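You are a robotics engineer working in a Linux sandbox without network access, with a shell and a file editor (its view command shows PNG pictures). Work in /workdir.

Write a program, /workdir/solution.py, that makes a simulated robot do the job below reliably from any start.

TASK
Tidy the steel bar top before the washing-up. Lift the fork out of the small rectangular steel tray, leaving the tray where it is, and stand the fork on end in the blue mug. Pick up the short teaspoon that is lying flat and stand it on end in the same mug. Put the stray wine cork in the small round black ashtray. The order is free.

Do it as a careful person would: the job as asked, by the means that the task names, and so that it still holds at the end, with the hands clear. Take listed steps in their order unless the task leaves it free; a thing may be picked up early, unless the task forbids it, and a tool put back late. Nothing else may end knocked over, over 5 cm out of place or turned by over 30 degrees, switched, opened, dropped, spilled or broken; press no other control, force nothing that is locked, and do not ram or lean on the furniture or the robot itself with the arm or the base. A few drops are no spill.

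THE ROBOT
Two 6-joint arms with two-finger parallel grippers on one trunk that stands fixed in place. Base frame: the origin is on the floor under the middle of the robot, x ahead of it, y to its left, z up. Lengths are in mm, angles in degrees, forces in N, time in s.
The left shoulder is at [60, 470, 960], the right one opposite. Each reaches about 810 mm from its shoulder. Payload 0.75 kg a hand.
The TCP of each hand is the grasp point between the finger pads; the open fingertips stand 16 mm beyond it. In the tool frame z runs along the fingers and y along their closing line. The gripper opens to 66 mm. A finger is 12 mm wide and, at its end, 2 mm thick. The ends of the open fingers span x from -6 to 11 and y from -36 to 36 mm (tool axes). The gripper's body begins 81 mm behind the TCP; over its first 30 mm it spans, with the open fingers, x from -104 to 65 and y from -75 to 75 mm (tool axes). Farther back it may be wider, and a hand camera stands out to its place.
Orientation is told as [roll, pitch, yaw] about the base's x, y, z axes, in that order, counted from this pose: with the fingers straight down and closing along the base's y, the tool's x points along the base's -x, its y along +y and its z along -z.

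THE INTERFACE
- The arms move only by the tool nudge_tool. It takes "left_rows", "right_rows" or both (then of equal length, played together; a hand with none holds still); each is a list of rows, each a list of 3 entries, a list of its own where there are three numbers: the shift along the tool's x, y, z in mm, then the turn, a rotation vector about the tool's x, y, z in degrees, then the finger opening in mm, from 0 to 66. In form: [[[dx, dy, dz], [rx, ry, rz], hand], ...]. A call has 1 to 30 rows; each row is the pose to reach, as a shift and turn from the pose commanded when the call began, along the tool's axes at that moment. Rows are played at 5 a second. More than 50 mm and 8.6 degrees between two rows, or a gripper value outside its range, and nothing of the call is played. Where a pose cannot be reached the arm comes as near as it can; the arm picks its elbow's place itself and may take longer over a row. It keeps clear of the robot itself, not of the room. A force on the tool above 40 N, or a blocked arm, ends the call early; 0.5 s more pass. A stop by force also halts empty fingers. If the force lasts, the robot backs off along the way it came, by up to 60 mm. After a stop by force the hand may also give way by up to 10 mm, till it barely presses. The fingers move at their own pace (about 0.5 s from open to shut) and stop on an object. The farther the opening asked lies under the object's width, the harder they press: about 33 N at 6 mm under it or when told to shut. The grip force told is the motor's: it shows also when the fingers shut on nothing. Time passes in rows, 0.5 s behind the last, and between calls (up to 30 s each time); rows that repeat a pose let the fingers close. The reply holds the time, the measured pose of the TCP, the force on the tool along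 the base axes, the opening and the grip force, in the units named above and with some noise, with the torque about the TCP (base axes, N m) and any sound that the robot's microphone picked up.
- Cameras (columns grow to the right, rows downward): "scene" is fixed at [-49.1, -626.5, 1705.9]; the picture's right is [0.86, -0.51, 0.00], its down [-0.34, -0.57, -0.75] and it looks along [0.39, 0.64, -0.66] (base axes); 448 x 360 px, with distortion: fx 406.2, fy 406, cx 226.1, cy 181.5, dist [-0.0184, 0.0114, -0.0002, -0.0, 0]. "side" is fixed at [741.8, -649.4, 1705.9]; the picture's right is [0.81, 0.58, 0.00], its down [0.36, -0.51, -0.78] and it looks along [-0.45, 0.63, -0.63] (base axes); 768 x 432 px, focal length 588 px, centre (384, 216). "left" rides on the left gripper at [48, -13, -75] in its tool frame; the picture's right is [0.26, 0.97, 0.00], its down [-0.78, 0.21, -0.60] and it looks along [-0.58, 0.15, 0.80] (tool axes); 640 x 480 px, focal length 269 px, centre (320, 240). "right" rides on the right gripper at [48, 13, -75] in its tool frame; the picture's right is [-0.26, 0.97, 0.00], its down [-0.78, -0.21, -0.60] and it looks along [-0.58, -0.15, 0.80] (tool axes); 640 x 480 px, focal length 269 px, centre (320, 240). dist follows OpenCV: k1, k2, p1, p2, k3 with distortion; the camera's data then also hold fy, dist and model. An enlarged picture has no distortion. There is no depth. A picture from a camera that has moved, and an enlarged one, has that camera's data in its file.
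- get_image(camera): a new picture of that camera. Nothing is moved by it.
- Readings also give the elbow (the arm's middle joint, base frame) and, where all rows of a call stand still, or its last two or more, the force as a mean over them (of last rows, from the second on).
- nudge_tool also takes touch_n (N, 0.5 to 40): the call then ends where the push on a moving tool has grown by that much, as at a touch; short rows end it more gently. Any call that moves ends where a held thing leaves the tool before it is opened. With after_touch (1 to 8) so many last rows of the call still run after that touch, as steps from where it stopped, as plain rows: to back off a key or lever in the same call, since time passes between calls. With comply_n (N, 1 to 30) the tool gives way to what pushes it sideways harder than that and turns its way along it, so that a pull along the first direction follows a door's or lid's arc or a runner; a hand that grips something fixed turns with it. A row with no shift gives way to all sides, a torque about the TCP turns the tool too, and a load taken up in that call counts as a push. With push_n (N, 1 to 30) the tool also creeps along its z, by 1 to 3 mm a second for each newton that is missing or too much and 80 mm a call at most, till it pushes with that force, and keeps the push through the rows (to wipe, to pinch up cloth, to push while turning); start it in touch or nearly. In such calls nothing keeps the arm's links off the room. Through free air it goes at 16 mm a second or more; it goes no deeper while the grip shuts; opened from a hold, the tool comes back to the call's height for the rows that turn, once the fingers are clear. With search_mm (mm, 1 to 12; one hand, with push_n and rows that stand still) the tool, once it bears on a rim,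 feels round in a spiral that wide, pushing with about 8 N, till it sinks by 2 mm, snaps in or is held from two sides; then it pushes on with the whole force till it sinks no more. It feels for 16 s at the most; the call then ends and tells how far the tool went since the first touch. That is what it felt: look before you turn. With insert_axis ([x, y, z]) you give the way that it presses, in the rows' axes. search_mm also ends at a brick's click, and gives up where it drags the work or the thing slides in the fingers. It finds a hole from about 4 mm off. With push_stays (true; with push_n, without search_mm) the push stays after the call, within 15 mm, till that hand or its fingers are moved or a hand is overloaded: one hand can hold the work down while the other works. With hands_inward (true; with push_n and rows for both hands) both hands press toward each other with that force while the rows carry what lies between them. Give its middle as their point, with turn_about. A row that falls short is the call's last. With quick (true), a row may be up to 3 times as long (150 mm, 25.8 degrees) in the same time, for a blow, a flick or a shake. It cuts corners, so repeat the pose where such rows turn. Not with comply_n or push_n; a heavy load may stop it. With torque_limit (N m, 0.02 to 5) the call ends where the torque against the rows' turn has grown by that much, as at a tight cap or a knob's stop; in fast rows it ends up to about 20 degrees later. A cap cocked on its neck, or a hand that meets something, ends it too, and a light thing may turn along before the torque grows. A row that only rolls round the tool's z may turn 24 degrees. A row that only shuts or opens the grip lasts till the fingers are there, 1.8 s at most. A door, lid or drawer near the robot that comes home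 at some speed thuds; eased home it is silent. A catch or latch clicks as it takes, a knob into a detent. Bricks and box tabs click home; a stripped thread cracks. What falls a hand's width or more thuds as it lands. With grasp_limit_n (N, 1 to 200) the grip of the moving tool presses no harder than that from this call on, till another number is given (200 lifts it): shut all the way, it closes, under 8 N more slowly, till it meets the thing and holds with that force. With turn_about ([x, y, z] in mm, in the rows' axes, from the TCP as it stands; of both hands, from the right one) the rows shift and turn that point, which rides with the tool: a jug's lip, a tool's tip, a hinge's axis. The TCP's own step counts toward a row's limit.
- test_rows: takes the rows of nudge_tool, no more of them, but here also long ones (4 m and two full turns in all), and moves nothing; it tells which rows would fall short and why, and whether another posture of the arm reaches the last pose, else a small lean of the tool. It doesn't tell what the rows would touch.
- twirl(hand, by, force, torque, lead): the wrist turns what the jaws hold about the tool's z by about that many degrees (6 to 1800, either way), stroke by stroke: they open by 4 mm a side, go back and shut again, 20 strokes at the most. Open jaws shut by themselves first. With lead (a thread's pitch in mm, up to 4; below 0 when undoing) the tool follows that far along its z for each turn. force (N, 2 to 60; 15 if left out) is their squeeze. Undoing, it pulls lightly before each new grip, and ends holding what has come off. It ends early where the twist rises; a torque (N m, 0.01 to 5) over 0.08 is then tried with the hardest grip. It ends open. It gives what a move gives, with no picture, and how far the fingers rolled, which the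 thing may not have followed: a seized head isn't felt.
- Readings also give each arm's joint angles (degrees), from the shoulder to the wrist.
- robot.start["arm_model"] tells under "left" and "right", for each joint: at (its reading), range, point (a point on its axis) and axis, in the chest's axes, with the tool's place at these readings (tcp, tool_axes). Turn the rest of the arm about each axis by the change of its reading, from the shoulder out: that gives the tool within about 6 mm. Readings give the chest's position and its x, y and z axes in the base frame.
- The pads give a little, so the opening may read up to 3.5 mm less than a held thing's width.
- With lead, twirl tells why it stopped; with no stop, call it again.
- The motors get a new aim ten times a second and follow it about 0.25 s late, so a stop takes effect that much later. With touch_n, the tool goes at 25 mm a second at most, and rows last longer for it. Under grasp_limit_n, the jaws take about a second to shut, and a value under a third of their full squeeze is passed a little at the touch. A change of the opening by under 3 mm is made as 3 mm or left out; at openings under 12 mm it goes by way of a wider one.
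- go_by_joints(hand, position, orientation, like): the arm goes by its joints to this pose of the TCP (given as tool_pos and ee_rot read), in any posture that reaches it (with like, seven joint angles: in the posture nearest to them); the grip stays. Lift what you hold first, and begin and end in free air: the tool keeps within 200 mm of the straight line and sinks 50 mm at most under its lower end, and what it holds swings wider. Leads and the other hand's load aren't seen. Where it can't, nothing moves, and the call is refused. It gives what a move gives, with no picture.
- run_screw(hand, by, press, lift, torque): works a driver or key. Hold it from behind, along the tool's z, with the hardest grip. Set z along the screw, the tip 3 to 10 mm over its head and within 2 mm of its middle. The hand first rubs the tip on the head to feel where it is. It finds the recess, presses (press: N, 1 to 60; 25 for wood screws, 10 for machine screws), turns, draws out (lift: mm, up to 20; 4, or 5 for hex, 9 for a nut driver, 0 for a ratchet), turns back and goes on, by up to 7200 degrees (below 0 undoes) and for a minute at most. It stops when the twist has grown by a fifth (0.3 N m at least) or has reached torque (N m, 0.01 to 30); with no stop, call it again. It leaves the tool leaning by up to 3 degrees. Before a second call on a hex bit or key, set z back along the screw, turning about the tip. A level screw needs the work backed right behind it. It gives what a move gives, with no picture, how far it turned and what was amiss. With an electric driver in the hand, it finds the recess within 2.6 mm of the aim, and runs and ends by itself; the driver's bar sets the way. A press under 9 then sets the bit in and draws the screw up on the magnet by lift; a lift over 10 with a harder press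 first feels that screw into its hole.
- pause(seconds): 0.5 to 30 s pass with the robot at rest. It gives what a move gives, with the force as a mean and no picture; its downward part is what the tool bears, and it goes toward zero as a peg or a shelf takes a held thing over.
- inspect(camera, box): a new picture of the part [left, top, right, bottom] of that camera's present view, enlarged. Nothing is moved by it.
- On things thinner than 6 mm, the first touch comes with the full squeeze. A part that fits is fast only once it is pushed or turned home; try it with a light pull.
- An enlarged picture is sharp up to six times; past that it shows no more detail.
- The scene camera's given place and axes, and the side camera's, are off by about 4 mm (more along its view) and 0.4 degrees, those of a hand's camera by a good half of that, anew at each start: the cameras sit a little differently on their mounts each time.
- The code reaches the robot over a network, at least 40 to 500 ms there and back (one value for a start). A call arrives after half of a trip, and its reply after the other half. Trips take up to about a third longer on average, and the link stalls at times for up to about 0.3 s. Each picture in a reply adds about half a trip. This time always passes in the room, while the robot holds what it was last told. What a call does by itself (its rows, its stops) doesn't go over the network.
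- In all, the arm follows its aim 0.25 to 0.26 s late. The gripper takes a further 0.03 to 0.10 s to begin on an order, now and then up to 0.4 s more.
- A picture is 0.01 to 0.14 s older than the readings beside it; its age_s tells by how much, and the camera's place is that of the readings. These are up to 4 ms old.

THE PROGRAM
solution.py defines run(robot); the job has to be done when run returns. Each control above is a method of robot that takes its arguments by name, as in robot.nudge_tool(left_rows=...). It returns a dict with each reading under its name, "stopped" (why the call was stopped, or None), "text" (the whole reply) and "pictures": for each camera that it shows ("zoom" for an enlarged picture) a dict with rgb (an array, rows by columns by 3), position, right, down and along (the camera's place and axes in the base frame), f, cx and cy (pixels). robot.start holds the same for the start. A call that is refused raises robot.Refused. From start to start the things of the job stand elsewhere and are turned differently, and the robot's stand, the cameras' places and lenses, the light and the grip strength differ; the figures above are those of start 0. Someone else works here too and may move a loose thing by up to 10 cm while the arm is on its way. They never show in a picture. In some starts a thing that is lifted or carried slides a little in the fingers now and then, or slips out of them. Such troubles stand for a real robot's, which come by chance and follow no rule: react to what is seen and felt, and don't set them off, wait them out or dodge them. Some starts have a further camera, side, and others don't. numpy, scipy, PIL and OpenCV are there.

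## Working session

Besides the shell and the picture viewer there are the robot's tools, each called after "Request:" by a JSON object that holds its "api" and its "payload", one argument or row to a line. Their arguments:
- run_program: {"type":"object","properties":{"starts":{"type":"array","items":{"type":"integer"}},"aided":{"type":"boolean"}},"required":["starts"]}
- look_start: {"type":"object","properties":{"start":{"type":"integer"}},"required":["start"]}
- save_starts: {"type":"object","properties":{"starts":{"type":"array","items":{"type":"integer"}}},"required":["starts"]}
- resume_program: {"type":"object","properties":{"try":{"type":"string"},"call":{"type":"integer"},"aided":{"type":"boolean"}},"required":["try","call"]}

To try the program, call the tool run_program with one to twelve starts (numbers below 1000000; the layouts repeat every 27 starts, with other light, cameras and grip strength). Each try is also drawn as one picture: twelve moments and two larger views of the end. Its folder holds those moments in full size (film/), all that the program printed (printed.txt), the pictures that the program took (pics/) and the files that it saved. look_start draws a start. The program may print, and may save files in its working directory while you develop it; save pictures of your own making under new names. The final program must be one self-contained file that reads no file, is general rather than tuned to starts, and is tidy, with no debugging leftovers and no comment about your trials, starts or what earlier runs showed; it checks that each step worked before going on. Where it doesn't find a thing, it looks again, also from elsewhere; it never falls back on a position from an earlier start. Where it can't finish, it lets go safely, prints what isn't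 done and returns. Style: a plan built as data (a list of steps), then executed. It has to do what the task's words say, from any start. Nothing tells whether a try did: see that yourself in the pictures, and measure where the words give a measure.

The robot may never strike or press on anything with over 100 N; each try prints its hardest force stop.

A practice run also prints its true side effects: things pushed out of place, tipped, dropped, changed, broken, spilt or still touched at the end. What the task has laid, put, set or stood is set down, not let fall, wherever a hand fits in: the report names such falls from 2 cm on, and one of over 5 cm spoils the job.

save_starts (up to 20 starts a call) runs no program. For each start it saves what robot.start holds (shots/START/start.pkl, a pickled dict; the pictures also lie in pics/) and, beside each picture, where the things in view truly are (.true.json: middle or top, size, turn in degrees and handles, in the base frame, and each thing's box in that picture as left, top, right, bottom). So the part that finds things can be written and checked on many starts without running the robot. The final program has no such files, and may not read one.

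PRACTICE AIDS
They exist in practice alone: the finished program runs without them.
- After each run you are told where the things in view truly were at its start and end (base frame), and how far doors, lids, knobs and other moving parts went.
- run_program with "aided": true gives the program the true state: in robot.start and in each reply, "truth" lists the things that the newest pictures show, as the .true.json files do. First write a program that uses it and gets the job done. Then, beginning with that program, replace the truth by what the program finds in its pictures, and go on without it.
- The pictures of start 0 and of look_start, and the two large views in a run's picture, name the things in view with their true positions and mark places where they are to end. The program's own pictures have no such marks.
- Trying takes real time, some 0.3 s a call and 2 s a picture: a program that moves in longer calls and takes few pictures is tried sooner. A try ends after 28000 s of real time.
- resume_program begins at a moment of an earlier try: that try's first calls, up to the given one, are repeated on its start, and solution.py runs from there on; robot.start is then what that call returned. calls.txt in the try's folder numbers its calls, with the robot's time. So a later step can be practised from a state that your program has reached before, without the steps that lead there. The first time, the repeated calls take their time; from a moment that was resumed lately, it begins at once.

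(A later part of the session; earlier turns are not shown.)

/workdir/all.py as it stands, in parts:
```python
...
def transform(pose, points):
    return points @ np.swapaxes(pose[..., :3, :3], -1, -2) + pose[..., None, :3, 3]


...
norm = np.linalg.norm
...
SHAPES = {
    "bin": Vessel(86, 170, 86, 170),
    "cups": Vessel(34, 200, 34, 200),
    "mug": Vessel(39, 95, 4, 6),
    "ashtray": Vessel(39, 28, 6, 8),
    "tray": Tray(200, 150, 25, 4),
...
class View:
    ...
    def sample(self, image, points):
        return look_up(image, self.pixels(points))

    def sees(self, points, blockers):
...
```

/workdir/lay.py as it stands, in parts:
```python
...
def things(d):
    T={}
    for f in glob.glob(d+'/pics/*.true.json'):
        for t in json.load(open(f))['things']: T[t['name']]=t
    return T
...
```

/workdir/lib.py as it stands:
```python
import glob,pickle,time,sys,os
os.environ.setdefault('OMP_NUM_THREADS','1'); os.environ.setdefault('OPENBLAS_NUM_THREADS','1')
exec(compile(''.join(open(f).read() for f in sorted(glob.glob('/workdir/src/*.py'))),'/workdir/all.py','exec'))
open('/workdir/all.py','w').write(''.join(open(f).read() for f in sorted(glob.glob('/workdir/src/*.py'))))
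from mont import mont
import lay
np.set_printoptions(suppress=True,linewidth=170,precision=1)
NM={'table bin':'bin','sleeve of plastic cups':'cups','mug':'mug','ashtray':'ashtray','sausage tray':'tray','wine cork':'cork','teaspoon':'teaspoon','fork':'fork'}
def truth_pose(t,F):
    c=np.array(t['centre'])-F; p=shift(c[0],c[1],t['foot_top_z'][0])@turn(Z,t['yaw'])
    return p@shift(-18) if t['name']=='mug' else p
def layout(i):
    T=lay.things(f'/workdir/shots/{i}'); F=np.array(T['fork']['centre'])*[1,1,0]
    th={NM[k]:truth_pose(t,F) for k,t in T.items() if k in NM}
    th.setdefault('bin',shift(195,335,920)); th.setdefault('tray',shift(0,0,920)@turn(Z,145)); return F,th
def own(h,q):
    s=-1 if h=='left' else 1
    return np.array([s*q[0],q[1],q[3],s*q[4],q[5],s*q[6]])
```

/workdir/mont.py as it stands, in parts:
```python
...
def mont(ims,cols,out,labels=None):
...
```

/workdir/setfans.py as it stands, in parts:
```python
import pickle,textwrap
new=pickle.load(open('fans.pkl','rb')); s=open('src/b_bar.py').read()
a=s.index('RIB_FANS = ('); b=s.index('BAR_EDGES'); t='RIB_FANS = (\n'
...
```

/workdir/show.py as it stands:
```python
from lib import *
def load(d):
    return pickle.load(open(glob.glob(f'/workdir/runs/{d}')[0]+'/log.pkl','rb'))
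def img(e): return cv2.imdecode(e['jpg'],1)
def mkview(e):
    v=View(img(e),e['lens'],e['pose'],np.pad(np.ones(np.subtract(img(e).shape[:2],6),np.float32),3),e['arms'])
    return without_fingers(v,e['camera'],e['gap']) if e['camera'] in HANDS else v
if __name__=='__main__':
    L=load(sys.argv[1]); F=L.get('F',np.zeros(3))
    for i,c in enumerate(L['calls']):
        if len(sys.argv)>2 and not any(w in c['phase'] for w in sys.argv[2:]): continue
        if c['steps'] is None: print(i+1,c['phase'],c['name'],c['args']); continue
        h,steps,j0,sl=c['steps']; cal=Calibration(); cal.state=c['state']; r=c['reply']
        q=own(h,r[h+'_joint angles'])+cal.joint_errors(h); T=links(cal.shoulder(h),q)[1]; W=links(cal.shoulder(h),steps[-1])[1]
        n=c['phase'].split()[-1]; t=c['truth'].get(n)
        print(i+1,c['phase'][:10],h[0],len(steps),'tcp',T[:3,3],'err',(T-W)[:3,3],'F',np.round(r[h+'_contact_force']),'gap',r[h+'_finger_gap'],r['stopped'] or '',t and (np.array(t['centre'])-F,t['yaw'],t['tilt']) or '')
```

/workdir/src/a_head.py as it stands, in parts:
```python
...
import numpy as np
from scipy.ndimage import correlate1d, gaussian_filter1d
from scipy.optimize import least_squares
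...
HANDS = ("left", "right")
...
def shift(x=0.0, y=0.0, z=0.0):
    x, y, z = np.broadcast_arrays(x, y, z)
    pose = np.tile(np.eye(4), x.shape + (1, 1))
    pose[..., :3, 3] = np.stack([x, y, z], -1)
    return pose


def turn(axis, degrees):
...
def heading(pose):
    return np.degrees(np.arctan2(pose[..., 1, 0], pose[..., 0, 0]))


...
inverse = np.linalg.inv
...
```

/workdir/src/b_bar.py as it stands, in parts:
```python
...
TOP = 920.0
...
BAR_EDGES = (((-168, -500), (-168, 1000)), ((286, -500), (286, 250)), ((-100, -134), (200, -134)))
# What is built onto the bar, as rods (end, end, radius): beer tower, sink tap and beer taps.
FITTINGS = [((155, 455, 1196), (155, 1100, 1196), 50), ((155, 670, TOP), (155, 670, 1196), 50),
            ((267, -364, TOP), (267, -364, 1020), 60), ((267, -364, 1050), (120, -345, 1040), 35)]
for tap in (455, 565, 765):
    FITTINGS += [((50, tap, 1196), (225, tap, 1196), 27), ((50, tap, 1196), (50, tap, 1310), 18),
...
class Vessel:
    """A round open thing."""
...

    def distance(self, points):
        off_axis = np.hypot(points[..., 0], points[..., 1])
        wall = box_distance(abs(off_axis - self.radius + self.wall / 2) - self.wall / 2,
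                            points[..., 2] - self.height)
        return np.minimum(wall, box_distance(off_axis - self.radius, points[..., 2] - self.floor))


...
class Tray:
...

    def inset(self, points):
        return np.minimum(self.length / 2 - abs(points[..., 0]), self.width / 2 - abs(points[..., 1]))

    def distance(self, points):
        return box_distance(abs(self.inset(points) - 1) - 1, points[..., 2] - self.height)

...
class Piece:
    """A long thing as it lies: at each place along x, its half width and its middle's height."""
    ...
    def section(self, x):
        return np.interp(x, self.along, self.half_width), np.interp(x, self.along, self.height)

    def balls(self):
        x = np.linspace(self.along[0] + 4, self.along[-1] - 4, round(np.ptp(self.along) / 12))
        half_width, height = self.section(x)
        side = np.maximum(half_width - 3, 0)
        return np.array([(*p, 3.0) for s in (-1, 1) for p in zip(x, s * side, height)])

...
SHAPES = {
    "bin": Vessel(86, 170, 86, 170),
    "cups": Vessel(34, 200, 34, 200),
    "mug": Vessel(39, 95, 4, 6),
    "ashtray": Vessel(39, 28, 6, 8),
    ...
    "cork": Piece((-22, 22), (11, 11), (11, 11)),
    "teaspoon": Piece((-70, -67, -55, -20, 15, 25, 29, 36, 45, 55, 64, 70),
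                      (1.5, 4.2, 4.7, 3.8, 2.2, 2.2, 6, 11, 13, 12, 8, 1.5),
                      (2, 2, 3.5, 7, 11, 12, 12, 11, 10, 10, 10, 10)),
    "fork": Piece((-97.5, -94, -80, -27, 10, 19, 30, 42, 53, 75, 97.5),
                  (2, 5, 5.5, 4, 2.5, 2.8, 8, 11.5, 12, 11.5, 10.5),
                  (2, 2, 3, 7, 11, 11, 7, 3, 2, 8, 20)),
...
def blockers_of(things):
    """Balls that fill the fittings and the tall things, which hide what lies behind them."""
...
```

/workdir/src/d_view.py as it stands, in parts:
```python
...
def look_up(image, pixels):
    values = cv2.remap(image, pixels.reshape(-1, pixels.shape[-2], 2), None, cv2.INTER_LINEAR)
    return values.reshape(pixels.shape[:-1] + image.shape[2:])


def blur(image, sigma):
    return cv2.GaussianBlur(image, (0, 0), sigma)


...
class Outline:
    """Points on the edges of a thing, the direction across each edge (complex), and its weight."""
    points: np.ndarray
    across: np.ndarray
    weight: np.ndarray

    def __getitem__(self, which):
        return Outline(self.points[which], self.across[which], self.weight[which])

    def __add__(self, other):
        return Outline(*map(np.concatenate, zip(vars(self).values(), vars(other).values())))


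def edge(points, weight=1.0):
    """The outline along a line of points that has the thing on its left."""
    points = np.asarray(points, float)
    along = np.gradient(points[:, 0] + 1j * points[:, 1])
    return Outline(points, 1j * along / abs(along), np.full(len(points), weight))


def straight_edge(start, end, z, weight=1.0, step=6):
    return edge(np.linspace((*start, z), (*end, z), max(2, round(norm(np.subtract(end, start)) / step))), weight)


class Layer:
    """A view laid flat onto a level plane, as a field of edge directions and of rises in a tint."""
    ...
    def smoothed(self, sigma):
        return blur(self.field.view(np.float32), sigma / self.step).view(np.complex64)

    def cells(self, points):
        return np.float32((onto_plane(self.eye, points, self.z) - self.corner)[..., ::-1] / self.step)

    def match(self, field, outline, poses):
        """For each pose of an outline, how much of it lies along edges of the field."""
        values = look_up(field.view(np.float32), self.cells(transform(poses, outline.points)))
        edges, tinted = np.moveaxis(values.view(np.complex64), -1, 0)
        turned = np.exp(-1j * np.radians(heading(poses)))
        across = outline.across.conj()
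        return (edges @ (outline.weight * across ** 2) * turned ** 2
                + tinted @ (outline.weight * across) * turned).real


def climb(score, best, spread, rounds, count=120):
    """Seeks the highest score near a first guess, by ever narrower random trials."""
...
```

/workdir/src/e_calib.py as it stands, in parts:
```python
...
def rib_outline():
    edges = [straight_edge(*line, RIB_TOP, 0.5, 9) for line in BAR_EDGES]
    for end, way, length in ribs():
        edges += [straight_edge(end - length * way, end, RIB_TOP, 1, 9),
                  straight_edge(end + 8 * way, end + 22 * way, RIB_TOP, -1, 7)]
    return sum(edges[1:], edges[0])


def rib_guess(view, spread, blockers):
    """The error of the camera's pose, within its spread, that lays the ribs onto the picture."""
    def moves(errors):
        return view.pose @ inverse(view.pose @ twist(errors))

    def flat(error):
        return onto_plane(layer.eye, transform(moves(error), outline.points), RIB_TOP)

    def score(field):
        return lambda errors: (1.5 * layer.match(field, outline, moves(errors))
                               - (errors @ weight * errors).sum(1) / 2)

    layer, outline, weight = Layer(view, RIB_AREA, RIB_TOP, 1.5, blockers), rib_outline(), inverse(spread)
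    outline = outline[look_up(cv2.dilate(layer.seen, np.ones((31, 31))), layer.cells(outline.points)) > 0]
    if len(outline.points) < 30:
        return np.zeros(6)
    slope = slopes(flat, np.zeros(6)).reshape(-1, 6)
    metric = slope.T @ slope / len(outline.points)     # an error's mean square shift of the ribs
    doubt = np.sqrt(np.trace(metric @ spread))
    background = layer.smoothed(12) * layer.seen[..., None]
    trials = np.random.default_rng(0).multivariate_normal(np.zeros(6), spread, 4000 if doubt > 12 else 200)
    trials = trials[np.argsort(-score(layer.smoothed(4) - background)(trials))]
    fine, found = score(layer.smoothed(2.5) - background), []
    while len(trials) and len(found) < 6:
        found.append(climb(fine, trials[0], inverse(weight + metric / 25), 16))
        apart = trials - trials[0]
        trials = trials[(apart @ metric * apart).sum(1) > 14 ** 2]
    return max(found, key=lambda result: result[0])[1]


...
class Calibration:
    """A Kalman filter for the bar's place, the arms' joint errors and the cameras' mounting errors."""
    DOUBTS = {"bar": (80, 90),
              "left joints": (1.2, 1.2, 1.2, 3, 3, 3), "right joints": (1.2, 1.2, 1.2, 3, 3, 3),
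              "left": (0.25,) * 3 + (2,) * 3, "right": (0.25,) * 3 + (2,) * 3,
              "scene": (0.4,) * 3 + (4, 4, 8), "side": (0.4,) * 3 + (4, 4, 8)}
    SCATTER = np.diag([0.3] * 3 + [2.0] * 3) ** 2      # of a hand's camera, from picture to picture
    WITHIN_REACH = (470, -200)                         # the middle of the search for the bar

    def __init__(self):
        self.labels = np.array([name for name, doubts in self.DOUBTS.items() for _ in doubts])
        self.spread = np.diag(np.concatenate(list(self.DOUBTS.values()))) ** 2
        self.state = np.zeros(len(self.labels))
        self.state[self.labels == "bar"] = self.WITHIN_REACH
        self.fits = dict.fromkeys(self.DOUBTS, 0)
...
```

View /workdir/v/a.png

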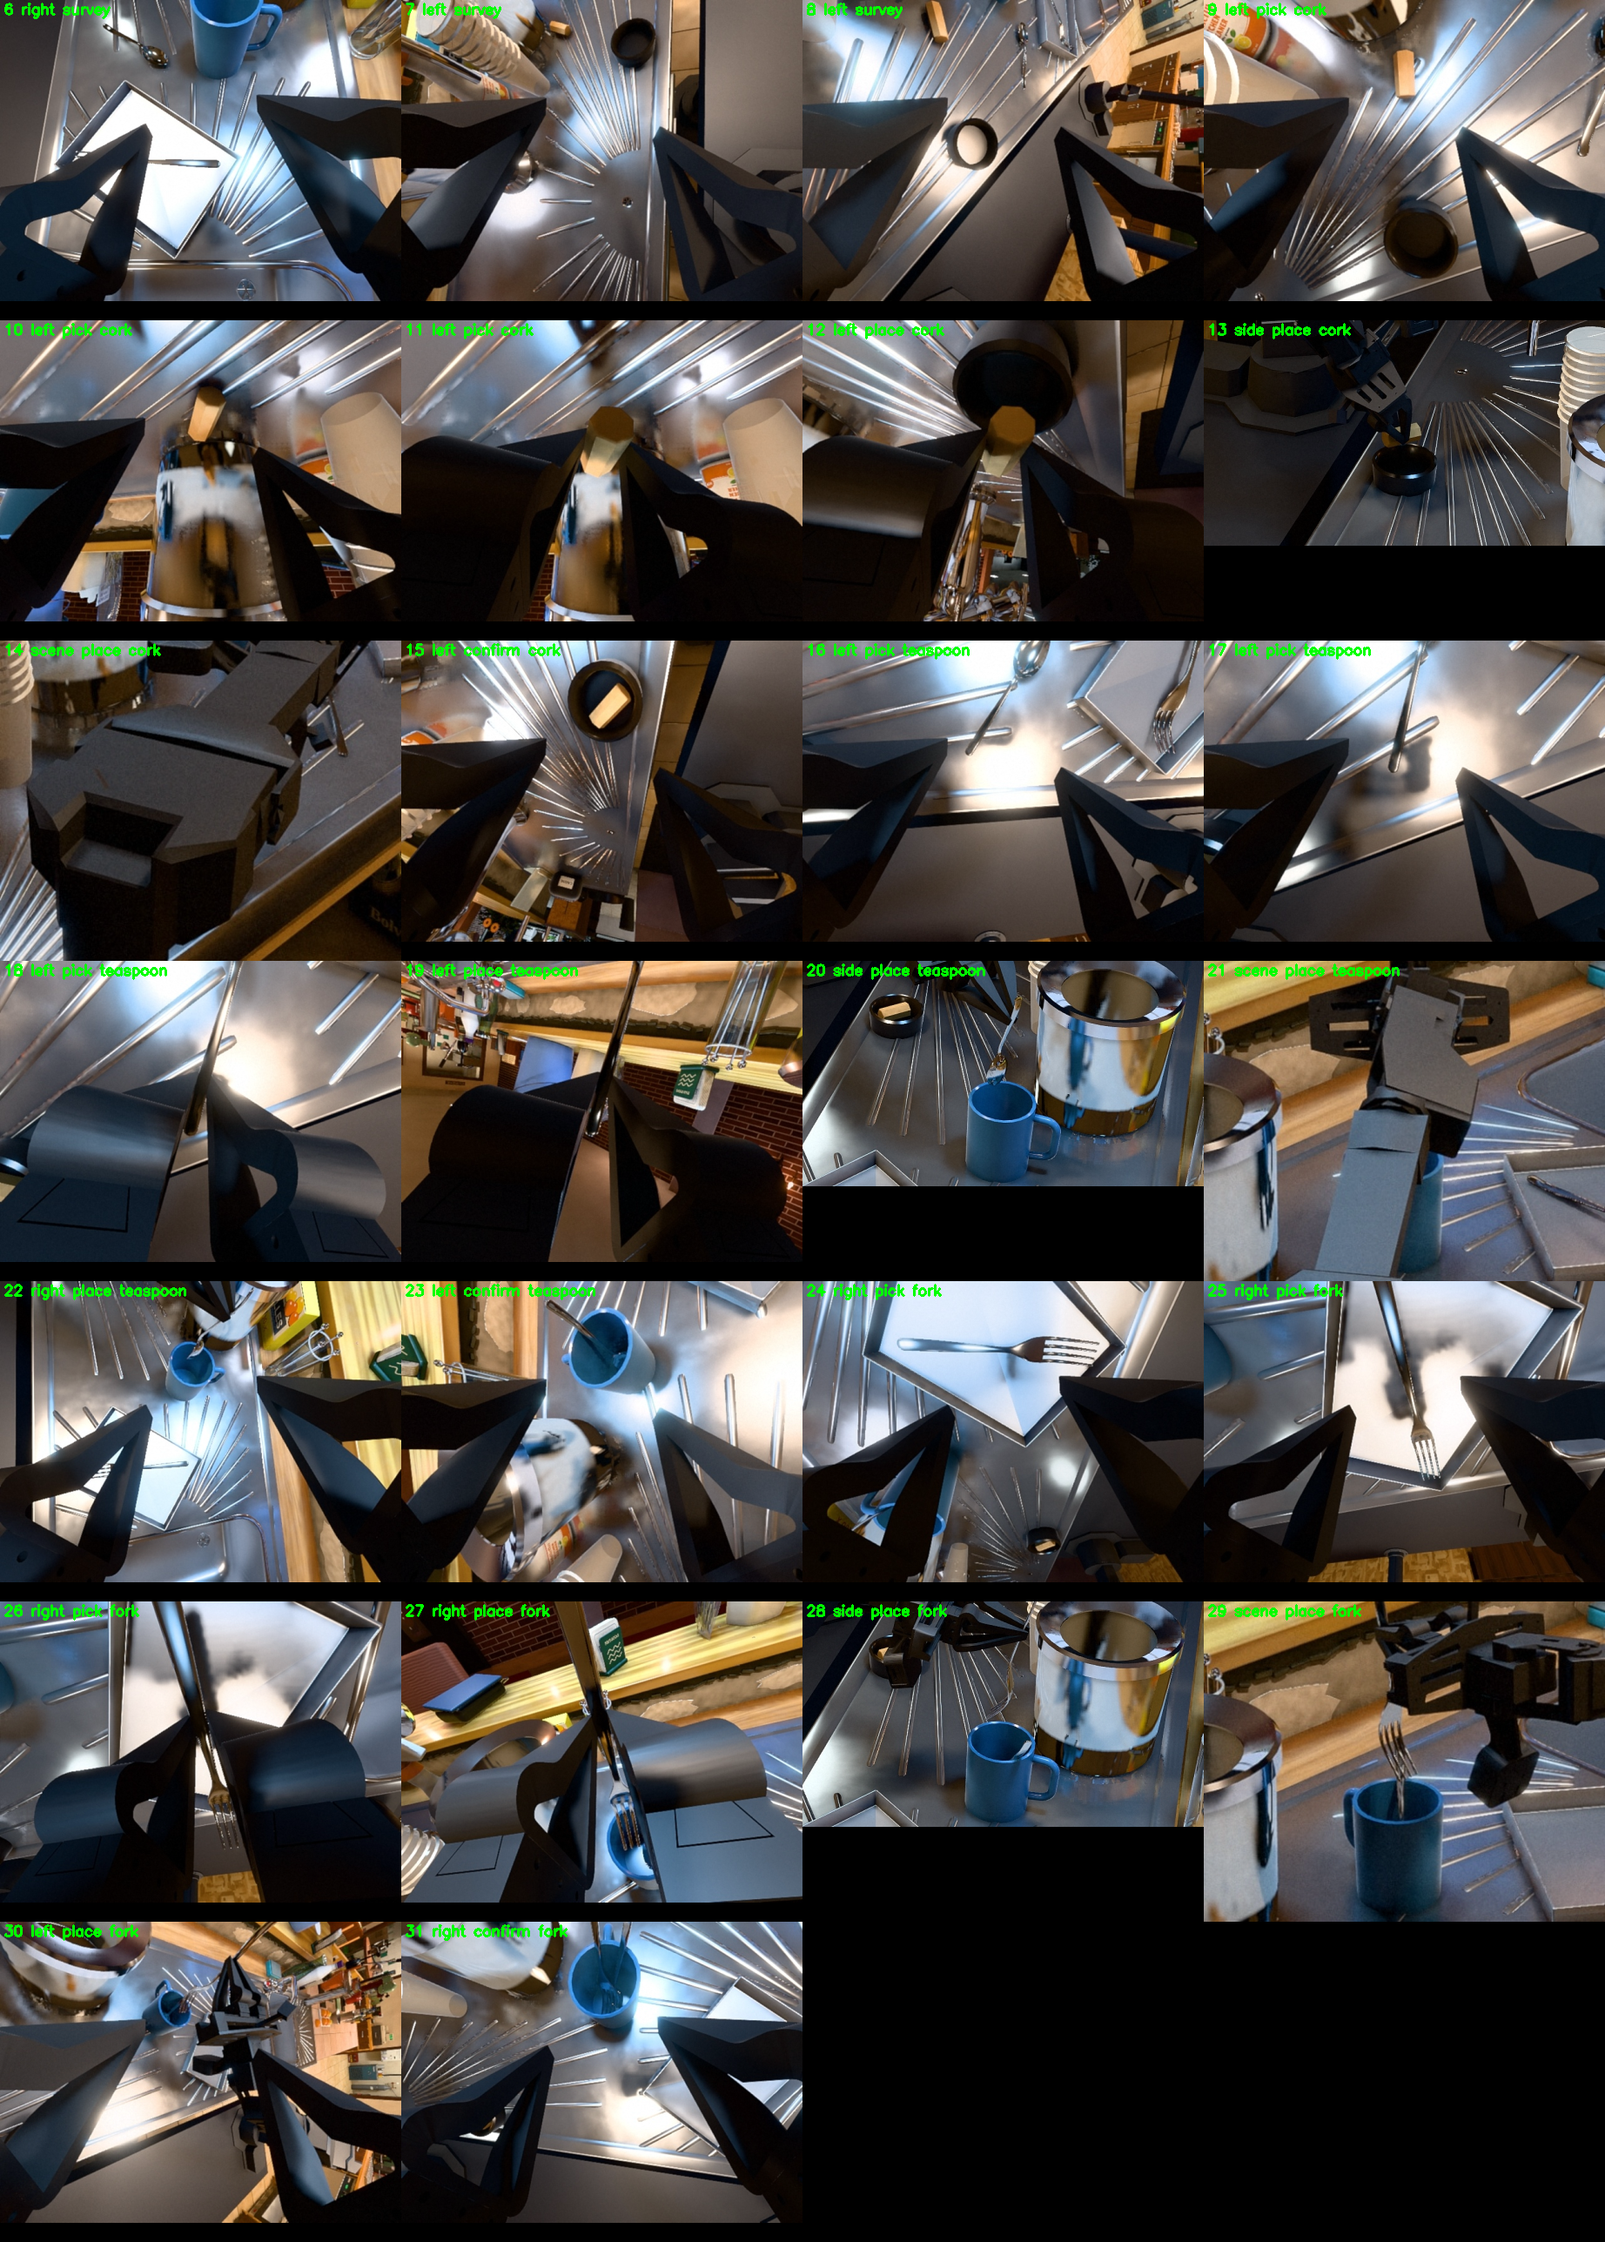

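```bash
cd /workdir && cat > t12.py <<'EOF'
from show import *
ims=[];lab=[]
def crop(v,pose,z,hx,hy,s):
    x,y=np.arange(-hx,hx,s),np.arange(hy,-hy,-s)
    zz=z(x)[None] if callable(z) else z
    P=np.stack(np.broadcast_arrays(x[None],y[:,None],zz),-1); return v.sample(v.rgb,transform(pose,P.reshape(-1,3)).reshape(P.shape))[...,::-1].copy()
for name,sel in (('teaspoon',6),('fork',6)):
    C=[]
    for d in sorted(glob.glob('runs/008*')):
        L=load(d[5:])
        for e in L['views']:
            if name in e['truth'] and e['truth'][name]['tilt']<2 and not e['load'] and e['truth'][name]['centre'][2]<940:
                p=truth_pose(e['truth'][name],L['F']-[2,1.3,0]); v=mkview(e)
                if v.sees(transform(p,SHAPES[name].balls()[:,:3]),blockers_of(e['things'])).all():
                    r=v.pose[:3,3]-p[:3,3]; C.append((norm(r)/v.lens[0,0]*(norm(r)/r[2])**2,v,p))
    for q,v,p in sorted(C,key=lambda c:c[0])[:sel]:
        S=SHAPES[name]; im=crop(v,p,lambda x:S.section(x)[1],110,26,.25)
        for x in np.arange(S.along[0],S.along[-1]+.1,2.5):
            for s in (-1,1): cv2.circle(im,(int((x+110)*4),int((26-s*S.section(x)[0])*4)),1,(0,0,255),-1)
        ims.append(im); lab.append(f'{q:.2f}')
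mont(ims,2,'v/a.png',lab)
EOF
python t12.py
```

```text
(no output)
```

View /workdir/v/a.png

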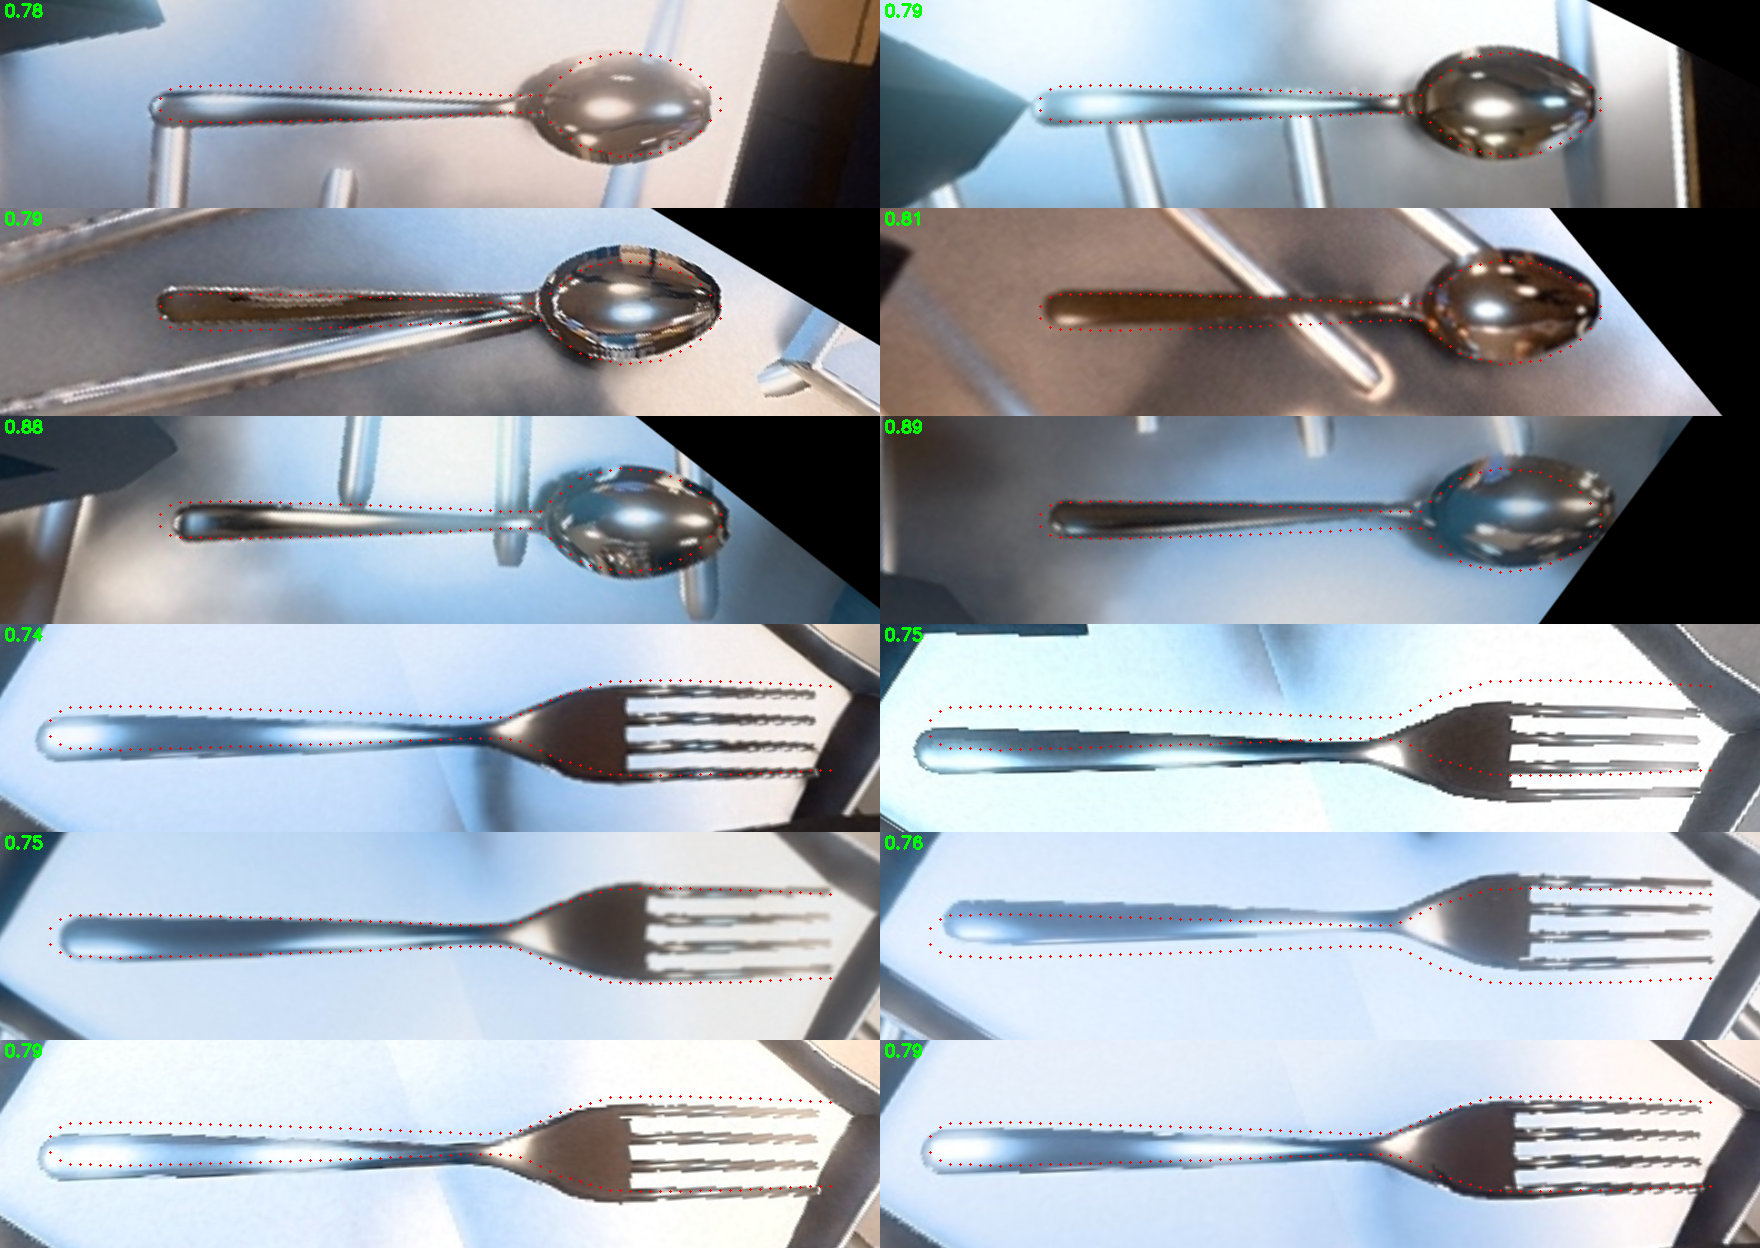

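```bash
cd /workdir && python - <<'EOF'
s=open('src/b_bar.py').read()
s=s.replace('''# What is built onto the bar, as rods (end, end, radius): beer tower, sink tap and beer taps.
FITTINGS = [((155, 455, 1196), (155, 1100, 1196), 50), ((155, 670, TOP), (155, 670, 1196), 50),
            ((267, -364, TOP), (267, -364, 1020), 60), ((267, -364, 1050), (120, -345, 1040), 35)]
''','''# The bar's equipment, as rods (end, end, radius): beer tower, sink tap, cups, bin and beer taps.
FITTINGS = [((155, 455, 1196), (155, 1100, 1196), 50), ((155, 670, TOP), (155, 670, 1196), 50),
            ((267, -364, TOP), (267, -364, 1020), 60), ((267, -364, 1050), (120, -345, 1040), 35),
            ((105, 480, TOP), (105, 480, 1110), 35), ((195, 335, TOP), (195, 335, 1060), 87)]
''')
s=s.replace('''    "bin": Vessel(86, 170, 86, 170),
    "cups": Vessel(34, 200, 34, 200),
''','')
s=s.replace('''"teaspoon": Piece((-70, -67, -55, -20, 15, 25, 29, 36, 45, 55, 64, 70),
                      (1.5, 4.2, 4.7, 3.8, 2.2, 2.2, 6, 11, 13, 12, 8, 1.5),
                      (2, 2, 3.5, 7, 11, 12, 12, 11, 10, 10, 10, 10)),''','''"teaspoon": Piece((-70, -68, -63, -20, 15, 24, 27, 33, 41, 48, 57, 64, 68, 70),
                      (1, 3.2, 4.3, 3.6, 2.2, 2.5, 6.5, 11.3, 13.8, 14.3, 12.5, 9, 5.2, 1),
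                      (2, 2, 2.5, 7, 11, 12, 12, 11, 10, 10, 10, 10, 10, 10)),''')
s=s.replace('''Piece((-97.5, -94, -80, -27, 10, 19, 30, 42, 53, 75, 97.5),
                  (2, 5, 5.5, 4, 2.5, 2.8, 8, 11.5, 12, 11.5, 10.5),''','''Piece((-97.5, -94, -80, -27, 10, 18, 30, 41, 50, 75, 97.5),
                  (1.5, 5, 5.4, 4, 2.5, 3.2, 8.5, 11.5, 12, 11.5, 10.5),''')
open('src/b_bar.py','w').write(s)
s=open('src/a_head.py').read().replace("from scipy.ndimage","from scipy.fft import fft2, ifft2\nfrom scipy.ndimage"); open('src/a_head.py','w').write(s)
s=open('src/e_calib.py').read().replace("np.diag([0.3] * 3 + [2.0] * 3) ** 2 ","np.diag([0.2] * 3 + [1.4] * 3) ** 2 "); open('src/e_calib.py','w').write(s)
s=open('src/d_view.py').read()
s=s.replace('''    """Points on the edges of a thing, the direction across each edge (complex), and its weight."""''','''    """Points on a thing's edges: the direction inwards (complex), the weights as an edge and as a tint."""''')
s=s.replace('''def edge(points, weight=1.0):''','''def edge(points, weight=(1, 0)):''').replace("np.full(len(points), weight))","np.tile(np.float32(weight), (len(points), 1)))")
s=s.replace("def straight_edge(start, end, z, weight=1.0, step=6):","def straight_edge(start, end, z, weight, step=6):")
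s=s.replace('''        return (edges @ (outline.weight * across ** 2) * turned ** 2
                + tinted @ (outline.weight * across) * turned).real''','''        return (edges @ (outline.weight[:, 0] * across ** 2) * turned ** 2
                + tinted @ (outline.weight[:, 1] * across) * turned).real''')
open('src/d_view.py','w').write(s)
s=open('src/e_calib.py').read().replace("RIB_TOP, 0.5, 9)","RIB_TOP, (0.5, 0), 9)").replace("RIB_TOP, 1, 9)","RIB_TOP, (1, 0), 9)").replace("RIB_TOP, -1, 7)","RIB_TOP, (-1, 0), 7)"); open('src/e_calib.py','w').write(s)
EOF
cat > src/h_find.py <<'EOF'


# ---------------------------------------------------------------------------- finding things

DARK, WARM, BLUE = (-0.33, -0.33, -0.33), (1.5, 0, -1.5), (-1.5, 0.5, 1)    # weights of red, green, blue
STEP = 1.5


def ring(radius, z, weight):
    angle = np.radians(np.arange(0, 360, 7.5))
    return edge(np.c_[radius * np.cos(angle), radius * np.sin(angle), np.full(len(angle), z)], weight)


def rectangle(length, width, z, weight, step):
    corners = np.array([(1, -1), (1, 1), (-1, 1), (-1, -1), (1, -1)]) * [length / 2, width / 2]
    sides = [straight_edge(start, end, z, weight, step) for start, end in zip(corners, corners[1:])]
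    return sum(sides[1:], sides[0])


def contour(name, start, end, weight, step):
    """The outline of both sides of a piece between two places along it."""
    x = np.linspace(start, end, 200)
    half_width, height = SHAPES[name].section(x)
    way = np.r_[0, np.hypot(np.diff(x), np.diff(half_width)).cumsum()]
    side = np.c_[x, -half_width, height][np.searchsorted(way, np.arange(0, way[-1], step))]
    return edge(side, weight) + edge(side[::-1] * [1, -1, 1], weight)


def tines(weight):
    x = np.arange(54, 97, 4.0)
    lines = [edge(np.c_[x, np.full(len(x), y), SHAPES["fork"].section(x)[1]], weight) for y in (-3.5, 3.5)]
    return sum(lines, straight_edge((50, -9), (50, 9), 2, (1, 1), 3))


@dataclass
class Appearance:
    outline: Outline
    tint: tuple       # in which the thing differs from what lies round it
    level: float      # the height of its plainest edges
    turns: range      # the headings that look different
    enough: float     # the score from which a match is the thing


APPEARANCES = {
    "mug": Appearance(ring(39, 95, (0.5, 1)) + ring(35.5, 95, (0.5, 0)) + ring(38, 48, (0, 0.5))
                      + ring(37, 2, (0.2, 0.6)), BLUE, 95, range(1), 0.1),
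    "ashtray": Appearance(ring(39, 27, (0.5, 1)) + ring(32, 27, (0.3, 0)) + ring(37, 2, (0.3, 0.6)),
                          DARK, 22, range(1), 0.1),
    "tray": Appearance(rectangle(198, 148, 25, (1, 0), 8) + rectangle(194, 144, 3, (0.5, 0), 8),
                       DARK, 25, range(0, 180, 3), 0.1),
    "cork": Appearance(rectangle(44, 22, 13, (0.3, 1), 3), WARM, 13, range(0, 180, 10), 0.1),
    "fork": Appearance(contour("fork", -97.5, 15, (0.6, 0.5), 4) + contour("fork", 15, 50, (1, 1), 3)
                       + contour("fork", 50, 97, (0.6, 0), 4) + tines((0.6, 0)), DARK, 9, range(0, 360, 3), 0.1),
    "teaspoon": Appearance(contour("teaspoon", -70, 24, (0.7, 0.5), 4) + contour("teaspoon", 24, 70, (1, 1), 2.5),
                           DARK, 8, range(0, 360, 4), 0.1),
}


def standing_on(name, places, things):
    """The poses of a thing at places (x, y, heading), on the bar's top or on the floor of what it is in."""
    poses = shift(places[:, 0], places[:, 1], TOP) @ turn(Z, places[:, 2])
    for holder in {"tray", "ashtray"} & set(things) if isinstance(SHAPES[name], Piece) else ():
        inside = SHAPES[holder].inset(transform(inverse(things[holder]), poses[:, :3, 3])) > 0
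        poses[:, 2, 3] += inside * SHAPES[holder].floor
    return poses


def rough_places(layers, appearance, area, count):
    """The places (x, y, heading) in an area where an outline fits all the layers together best."""
    outline = appearance.outline[abs(appearance.outline.points[:, 2] - appearance.level) < 13]
    field = sum(layer.sharpened(2)[::2, ::2] for layer in layers)
    field /= np.sqrt(1 + blur(sum(layer.seen[::2, ::2] for layer in layers), 5))[..., None]
    spectrum, scores = fft2(field, axes=(0, 1)), []
    for angle in appearance.turns:
        cells = np.round(transform(turn(Z, angle), outline.points)[:, :2] / (2 * STEP)).astype(int)
        across, kernel = outline.across * np.exp(1j * np.radians(angle)), np.zeros_like(field)
        np.add.at(kernel, tuple(cells.T), outline.weight * np.c_[across ** 2, across])
        scores.append(ifft2((spectrum * fft2(kernel, axes=(0, 1)).conj()).sum(-1)).real)
    places = layers[0].corner + 2 * STEP * np.moveaxis(np.indices(field.shape[:2]), 0, -1)
    within = ((places > np.min(area, 1)) & (places < np.max(area, 1))).all(-1)
    best, angles = np.max(scores, 0) * within, np.take(appearance.turns, np.argmax(scores, 0))
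    peaks = np.flatnonzero(within & (best == cv2.dilate(best, np.ones((7, 7)))))
    peaks = peaks[np.argsort(-best.flat[peaks])[:count]]
    return np.c_[places.reshape(-1, 2)[peaks], angles.flat[peaks]]


def candidates(name, views, area, things):
    appearance = APPEARANCES[name]
    outline, blockers = appearance.outline, blockers_of(things)
    reach = norm(outline.points[:, :2], axis=1).max() + 20 + np.ptp(outline.points[:, 2])
    layers = [Layer(view, np.add(area, [-reach, reach]), TOP + appearance.level, STEP, blockers, appearance.tint)
              for view in views]
    fields = [layer.sharpened(1.2) for layer in layers]
    weights = outline.weight.sum(1)

    def score(places):
        poses = standing_on(name, places, things)
        return sum(layer.match(field, outline, poses) for layer, field in zip(layers, fields)) / weights.sum()

    found = []
    for place in rough_places(layers, appearance, area, 5):
        total, place = climb(score, place, np.diag([3.0, 3.0, 3.0]) ** 2, 8, 60)
        pose = standing_on(name, place[None], things)[0]
        points = transform(pose, outline.points)[None]
        seen = sum(look_up(layer.seen, layer.cells(points))[0] @ weights for layer in layers) / weights.sum()
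        found.append((total / (seen + 0.25), seen, pose))
    return sorted(found, key=lambda match: -match[0] * np.sqrt(match[1]))


def detect(name, views, area, things):
    """The pose of a thing whose middle lies in an area, or None if the views do not show it there."""
    found = candidates(name, views, area, things)
    return found[0][2] if found and found[0][0] > APPEARANCES[name].enough else None
EOF
python - <<'EOF'
s=open('/workdir/src/d_view.py').read()
s=s.replace('''    def cells(self''','''    def sharpened(self, sigma, surround=10):
        """The field, smoothed, less what is common to its surroundings."""
        return self.smoothed(sigma) - self.smoothed(surround) * self.seen[..., None]

    def cells(self''')
open('/workdir/src/d_view.py','w').write(s)
s=open('/workdir/src/e_calib.py').read()
s=s.replace("    background = layer.smoothed(12) * layer.seen[..., None]\n","").replace("layer.smoothed(4) - background","layer.sharpened(4, 12)").replace("layer.smoothed(2.5) - background","layer.sharpened(2.5, 12)")
open('/workdir/src/e_calib.py','w').write(s)
s=open('/workdir/src/b_bar.py').read()
s=s.replace('''    def distance(self, points):
        off_axis''','''    def inset(self, points):
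        return self.radius - np.hypot(points[..., 0], points[..., 1])

    def distance(self, points):
        off_axis''')
open('/workdir/src/b_bar.py','w').write(s)
EOF
cat > t13.py <<'EOF'
from show import *
from multiprocessing import Pool
cv2.setNumThreads(1)
def err(name,p,t):
    per={'cork':180,'tray':180,'fork':360,'teaspoon':360}.get(name); a=abs((heading(p)-heading(t)+per/2)%per-per/2) if per else 0
    return norm((p-t)[:2,3]),a
def one(d):
    L=load(d[5:]); V=[mkview(e) for e in L['views'] if e['phase']=='survey' and (e['camera'] in HANDS or (e['call']>0 and e['camera']=='scene'))]
    T=L['views'][len(V)]['truth']; T={k:truth_pose(t,L['F']-[2,1.3,0]) for k,t in [e for e in L['views'] if e['phase']=='survey'][-1]['truth'].items() if k in SHAPES}
    line=d[9:]; th={}; t0=time.time()
    for name in APPEARANCES:
        C=candidates(name,V,((-150,270),(-110,600)),th); e=err(name,C[0][2],T[name]); th[name]=T[name]
        other=[c for c in C if norm((c[2]-T[name])[:2,3])>15]
        line+=f' | {name[:4]} {C[0][0]:.2f}/{other[0][0] if other else 0:.2f} n{C[0][1]:.1f} e{e[0]:.0f},{e[1]:.0f}'
    return line+f' {time.time()-t0:.0f}s'
if __name__=='__main__':
    for l in Pool(2).map(one,sorted(glob.glob('runs/'+sys.argv[1]))): print(l)
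EOF
python t13.py '00[68]*'
```

```text
start0 | mug 0.28/0.09 n2.4 e6,0 | asht 0.22/0.13 n2.9 e2,0 | tray 0.22/0.14 n3.4 e1,0 | cork 0.35/0.21 n3.6 e1,0 | fork 0.29/0.21 n2.9 e1,1 | teas 0.24/0.24 n2.9 e194,7 5s
start1 | mug 0.28/0.09 n2.4 e2,0 | asht 0.24/0.12 n4.5 e2,0 | tray 0.26/0.19 n4.1 e2,0 | cork 0.34/0.19 n5.0 e2,2 | fork 0.34/0.23 n4.3 e2,0 | teas 0.23/0.23 n4.6 e196,167 5s
start2 | mug 0.26/0.10 n2.7 e5,0 | asht 0.21/0.07 n4.0 e1,0 | tray 0.34/0.18 n3.1 e2,1 | cork 0.28/0.25 n3.8 e4,3 | fork 0.42/0.24 n2.4 e3,1 | teas 0.33/0.33 n2.3 e156,173 5s
start3 | mug 0.26/0.11 n3.0 e2,0 | asht 0.22/0.16 n2.0 e1,0 | tray 0.24/0.13 n3.5 e2,0 | cork 0.31/0.20 n3.5 e3,0 | fork 0.22/0.22 n3.9 e102,59 | teas 0.23/0.15 n3.7 e2,2 5s
start4 | mug 0.22/0.07 n2.6 e5,0 | asht 0.21/0.06 n3.5 e4,0 | tray 0.22/0.12 n3.5 e3,0 | cork 0.25/0.25 n3.4 e19,0 | fork 0.20/0.14 n2.8 e3,1 | teas 0.23/0.23 n2.8 e205,163 5s
start5 | mug 0.28/0.07 n2.2 e7,0 | asht 0.20/0.18 n3.6 e0,0 | tray 0.27/0.16 n3.1 e1,0 | cork 0.29/0.22 n3.0 e1,4 | fork 0.32/0.25 n2.4 e2,0 | teas 0.21/0.26 n3.9 e3,0 5s
start6 | mug 0.29/0.12 n2.8 e2,0 | asht 0.23/0.08 n4.0 e2,0 | tray 0.30/0.16 n2.7 e2,0 | cork 0.32/0.17 n3.0 e3,1 | fork 0.39/0.20 n2.4 e3,1 | teas 0.26/0.31 n3.7 e1,1 5s
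start7 | mug 0.24/0.07 n2.6 e5,0 | asht 0.27/0.09 n2.0 e2,0 | tray 0.24/0.15 n3.6 e2,0 | cork 0.35/0.49 n2.7 e2,1 | fork 0.29/0.20 n3.1 e3,1 | teas 0.24/0.24 n2.9 e168,179 5s
start8 | mug 0.31/0.12 n3.0 e4,0 | asht 0.24/0.06 n3.0 e2,0 | tray 0.29/0.14 n3.4 e2,0 | cork 0.33/0.21 n4.0 e2,1 | fork 0.29/0.23 n3.4 e3,1 | teas 0.31/0.19 n4.0 e3,1 5s
```

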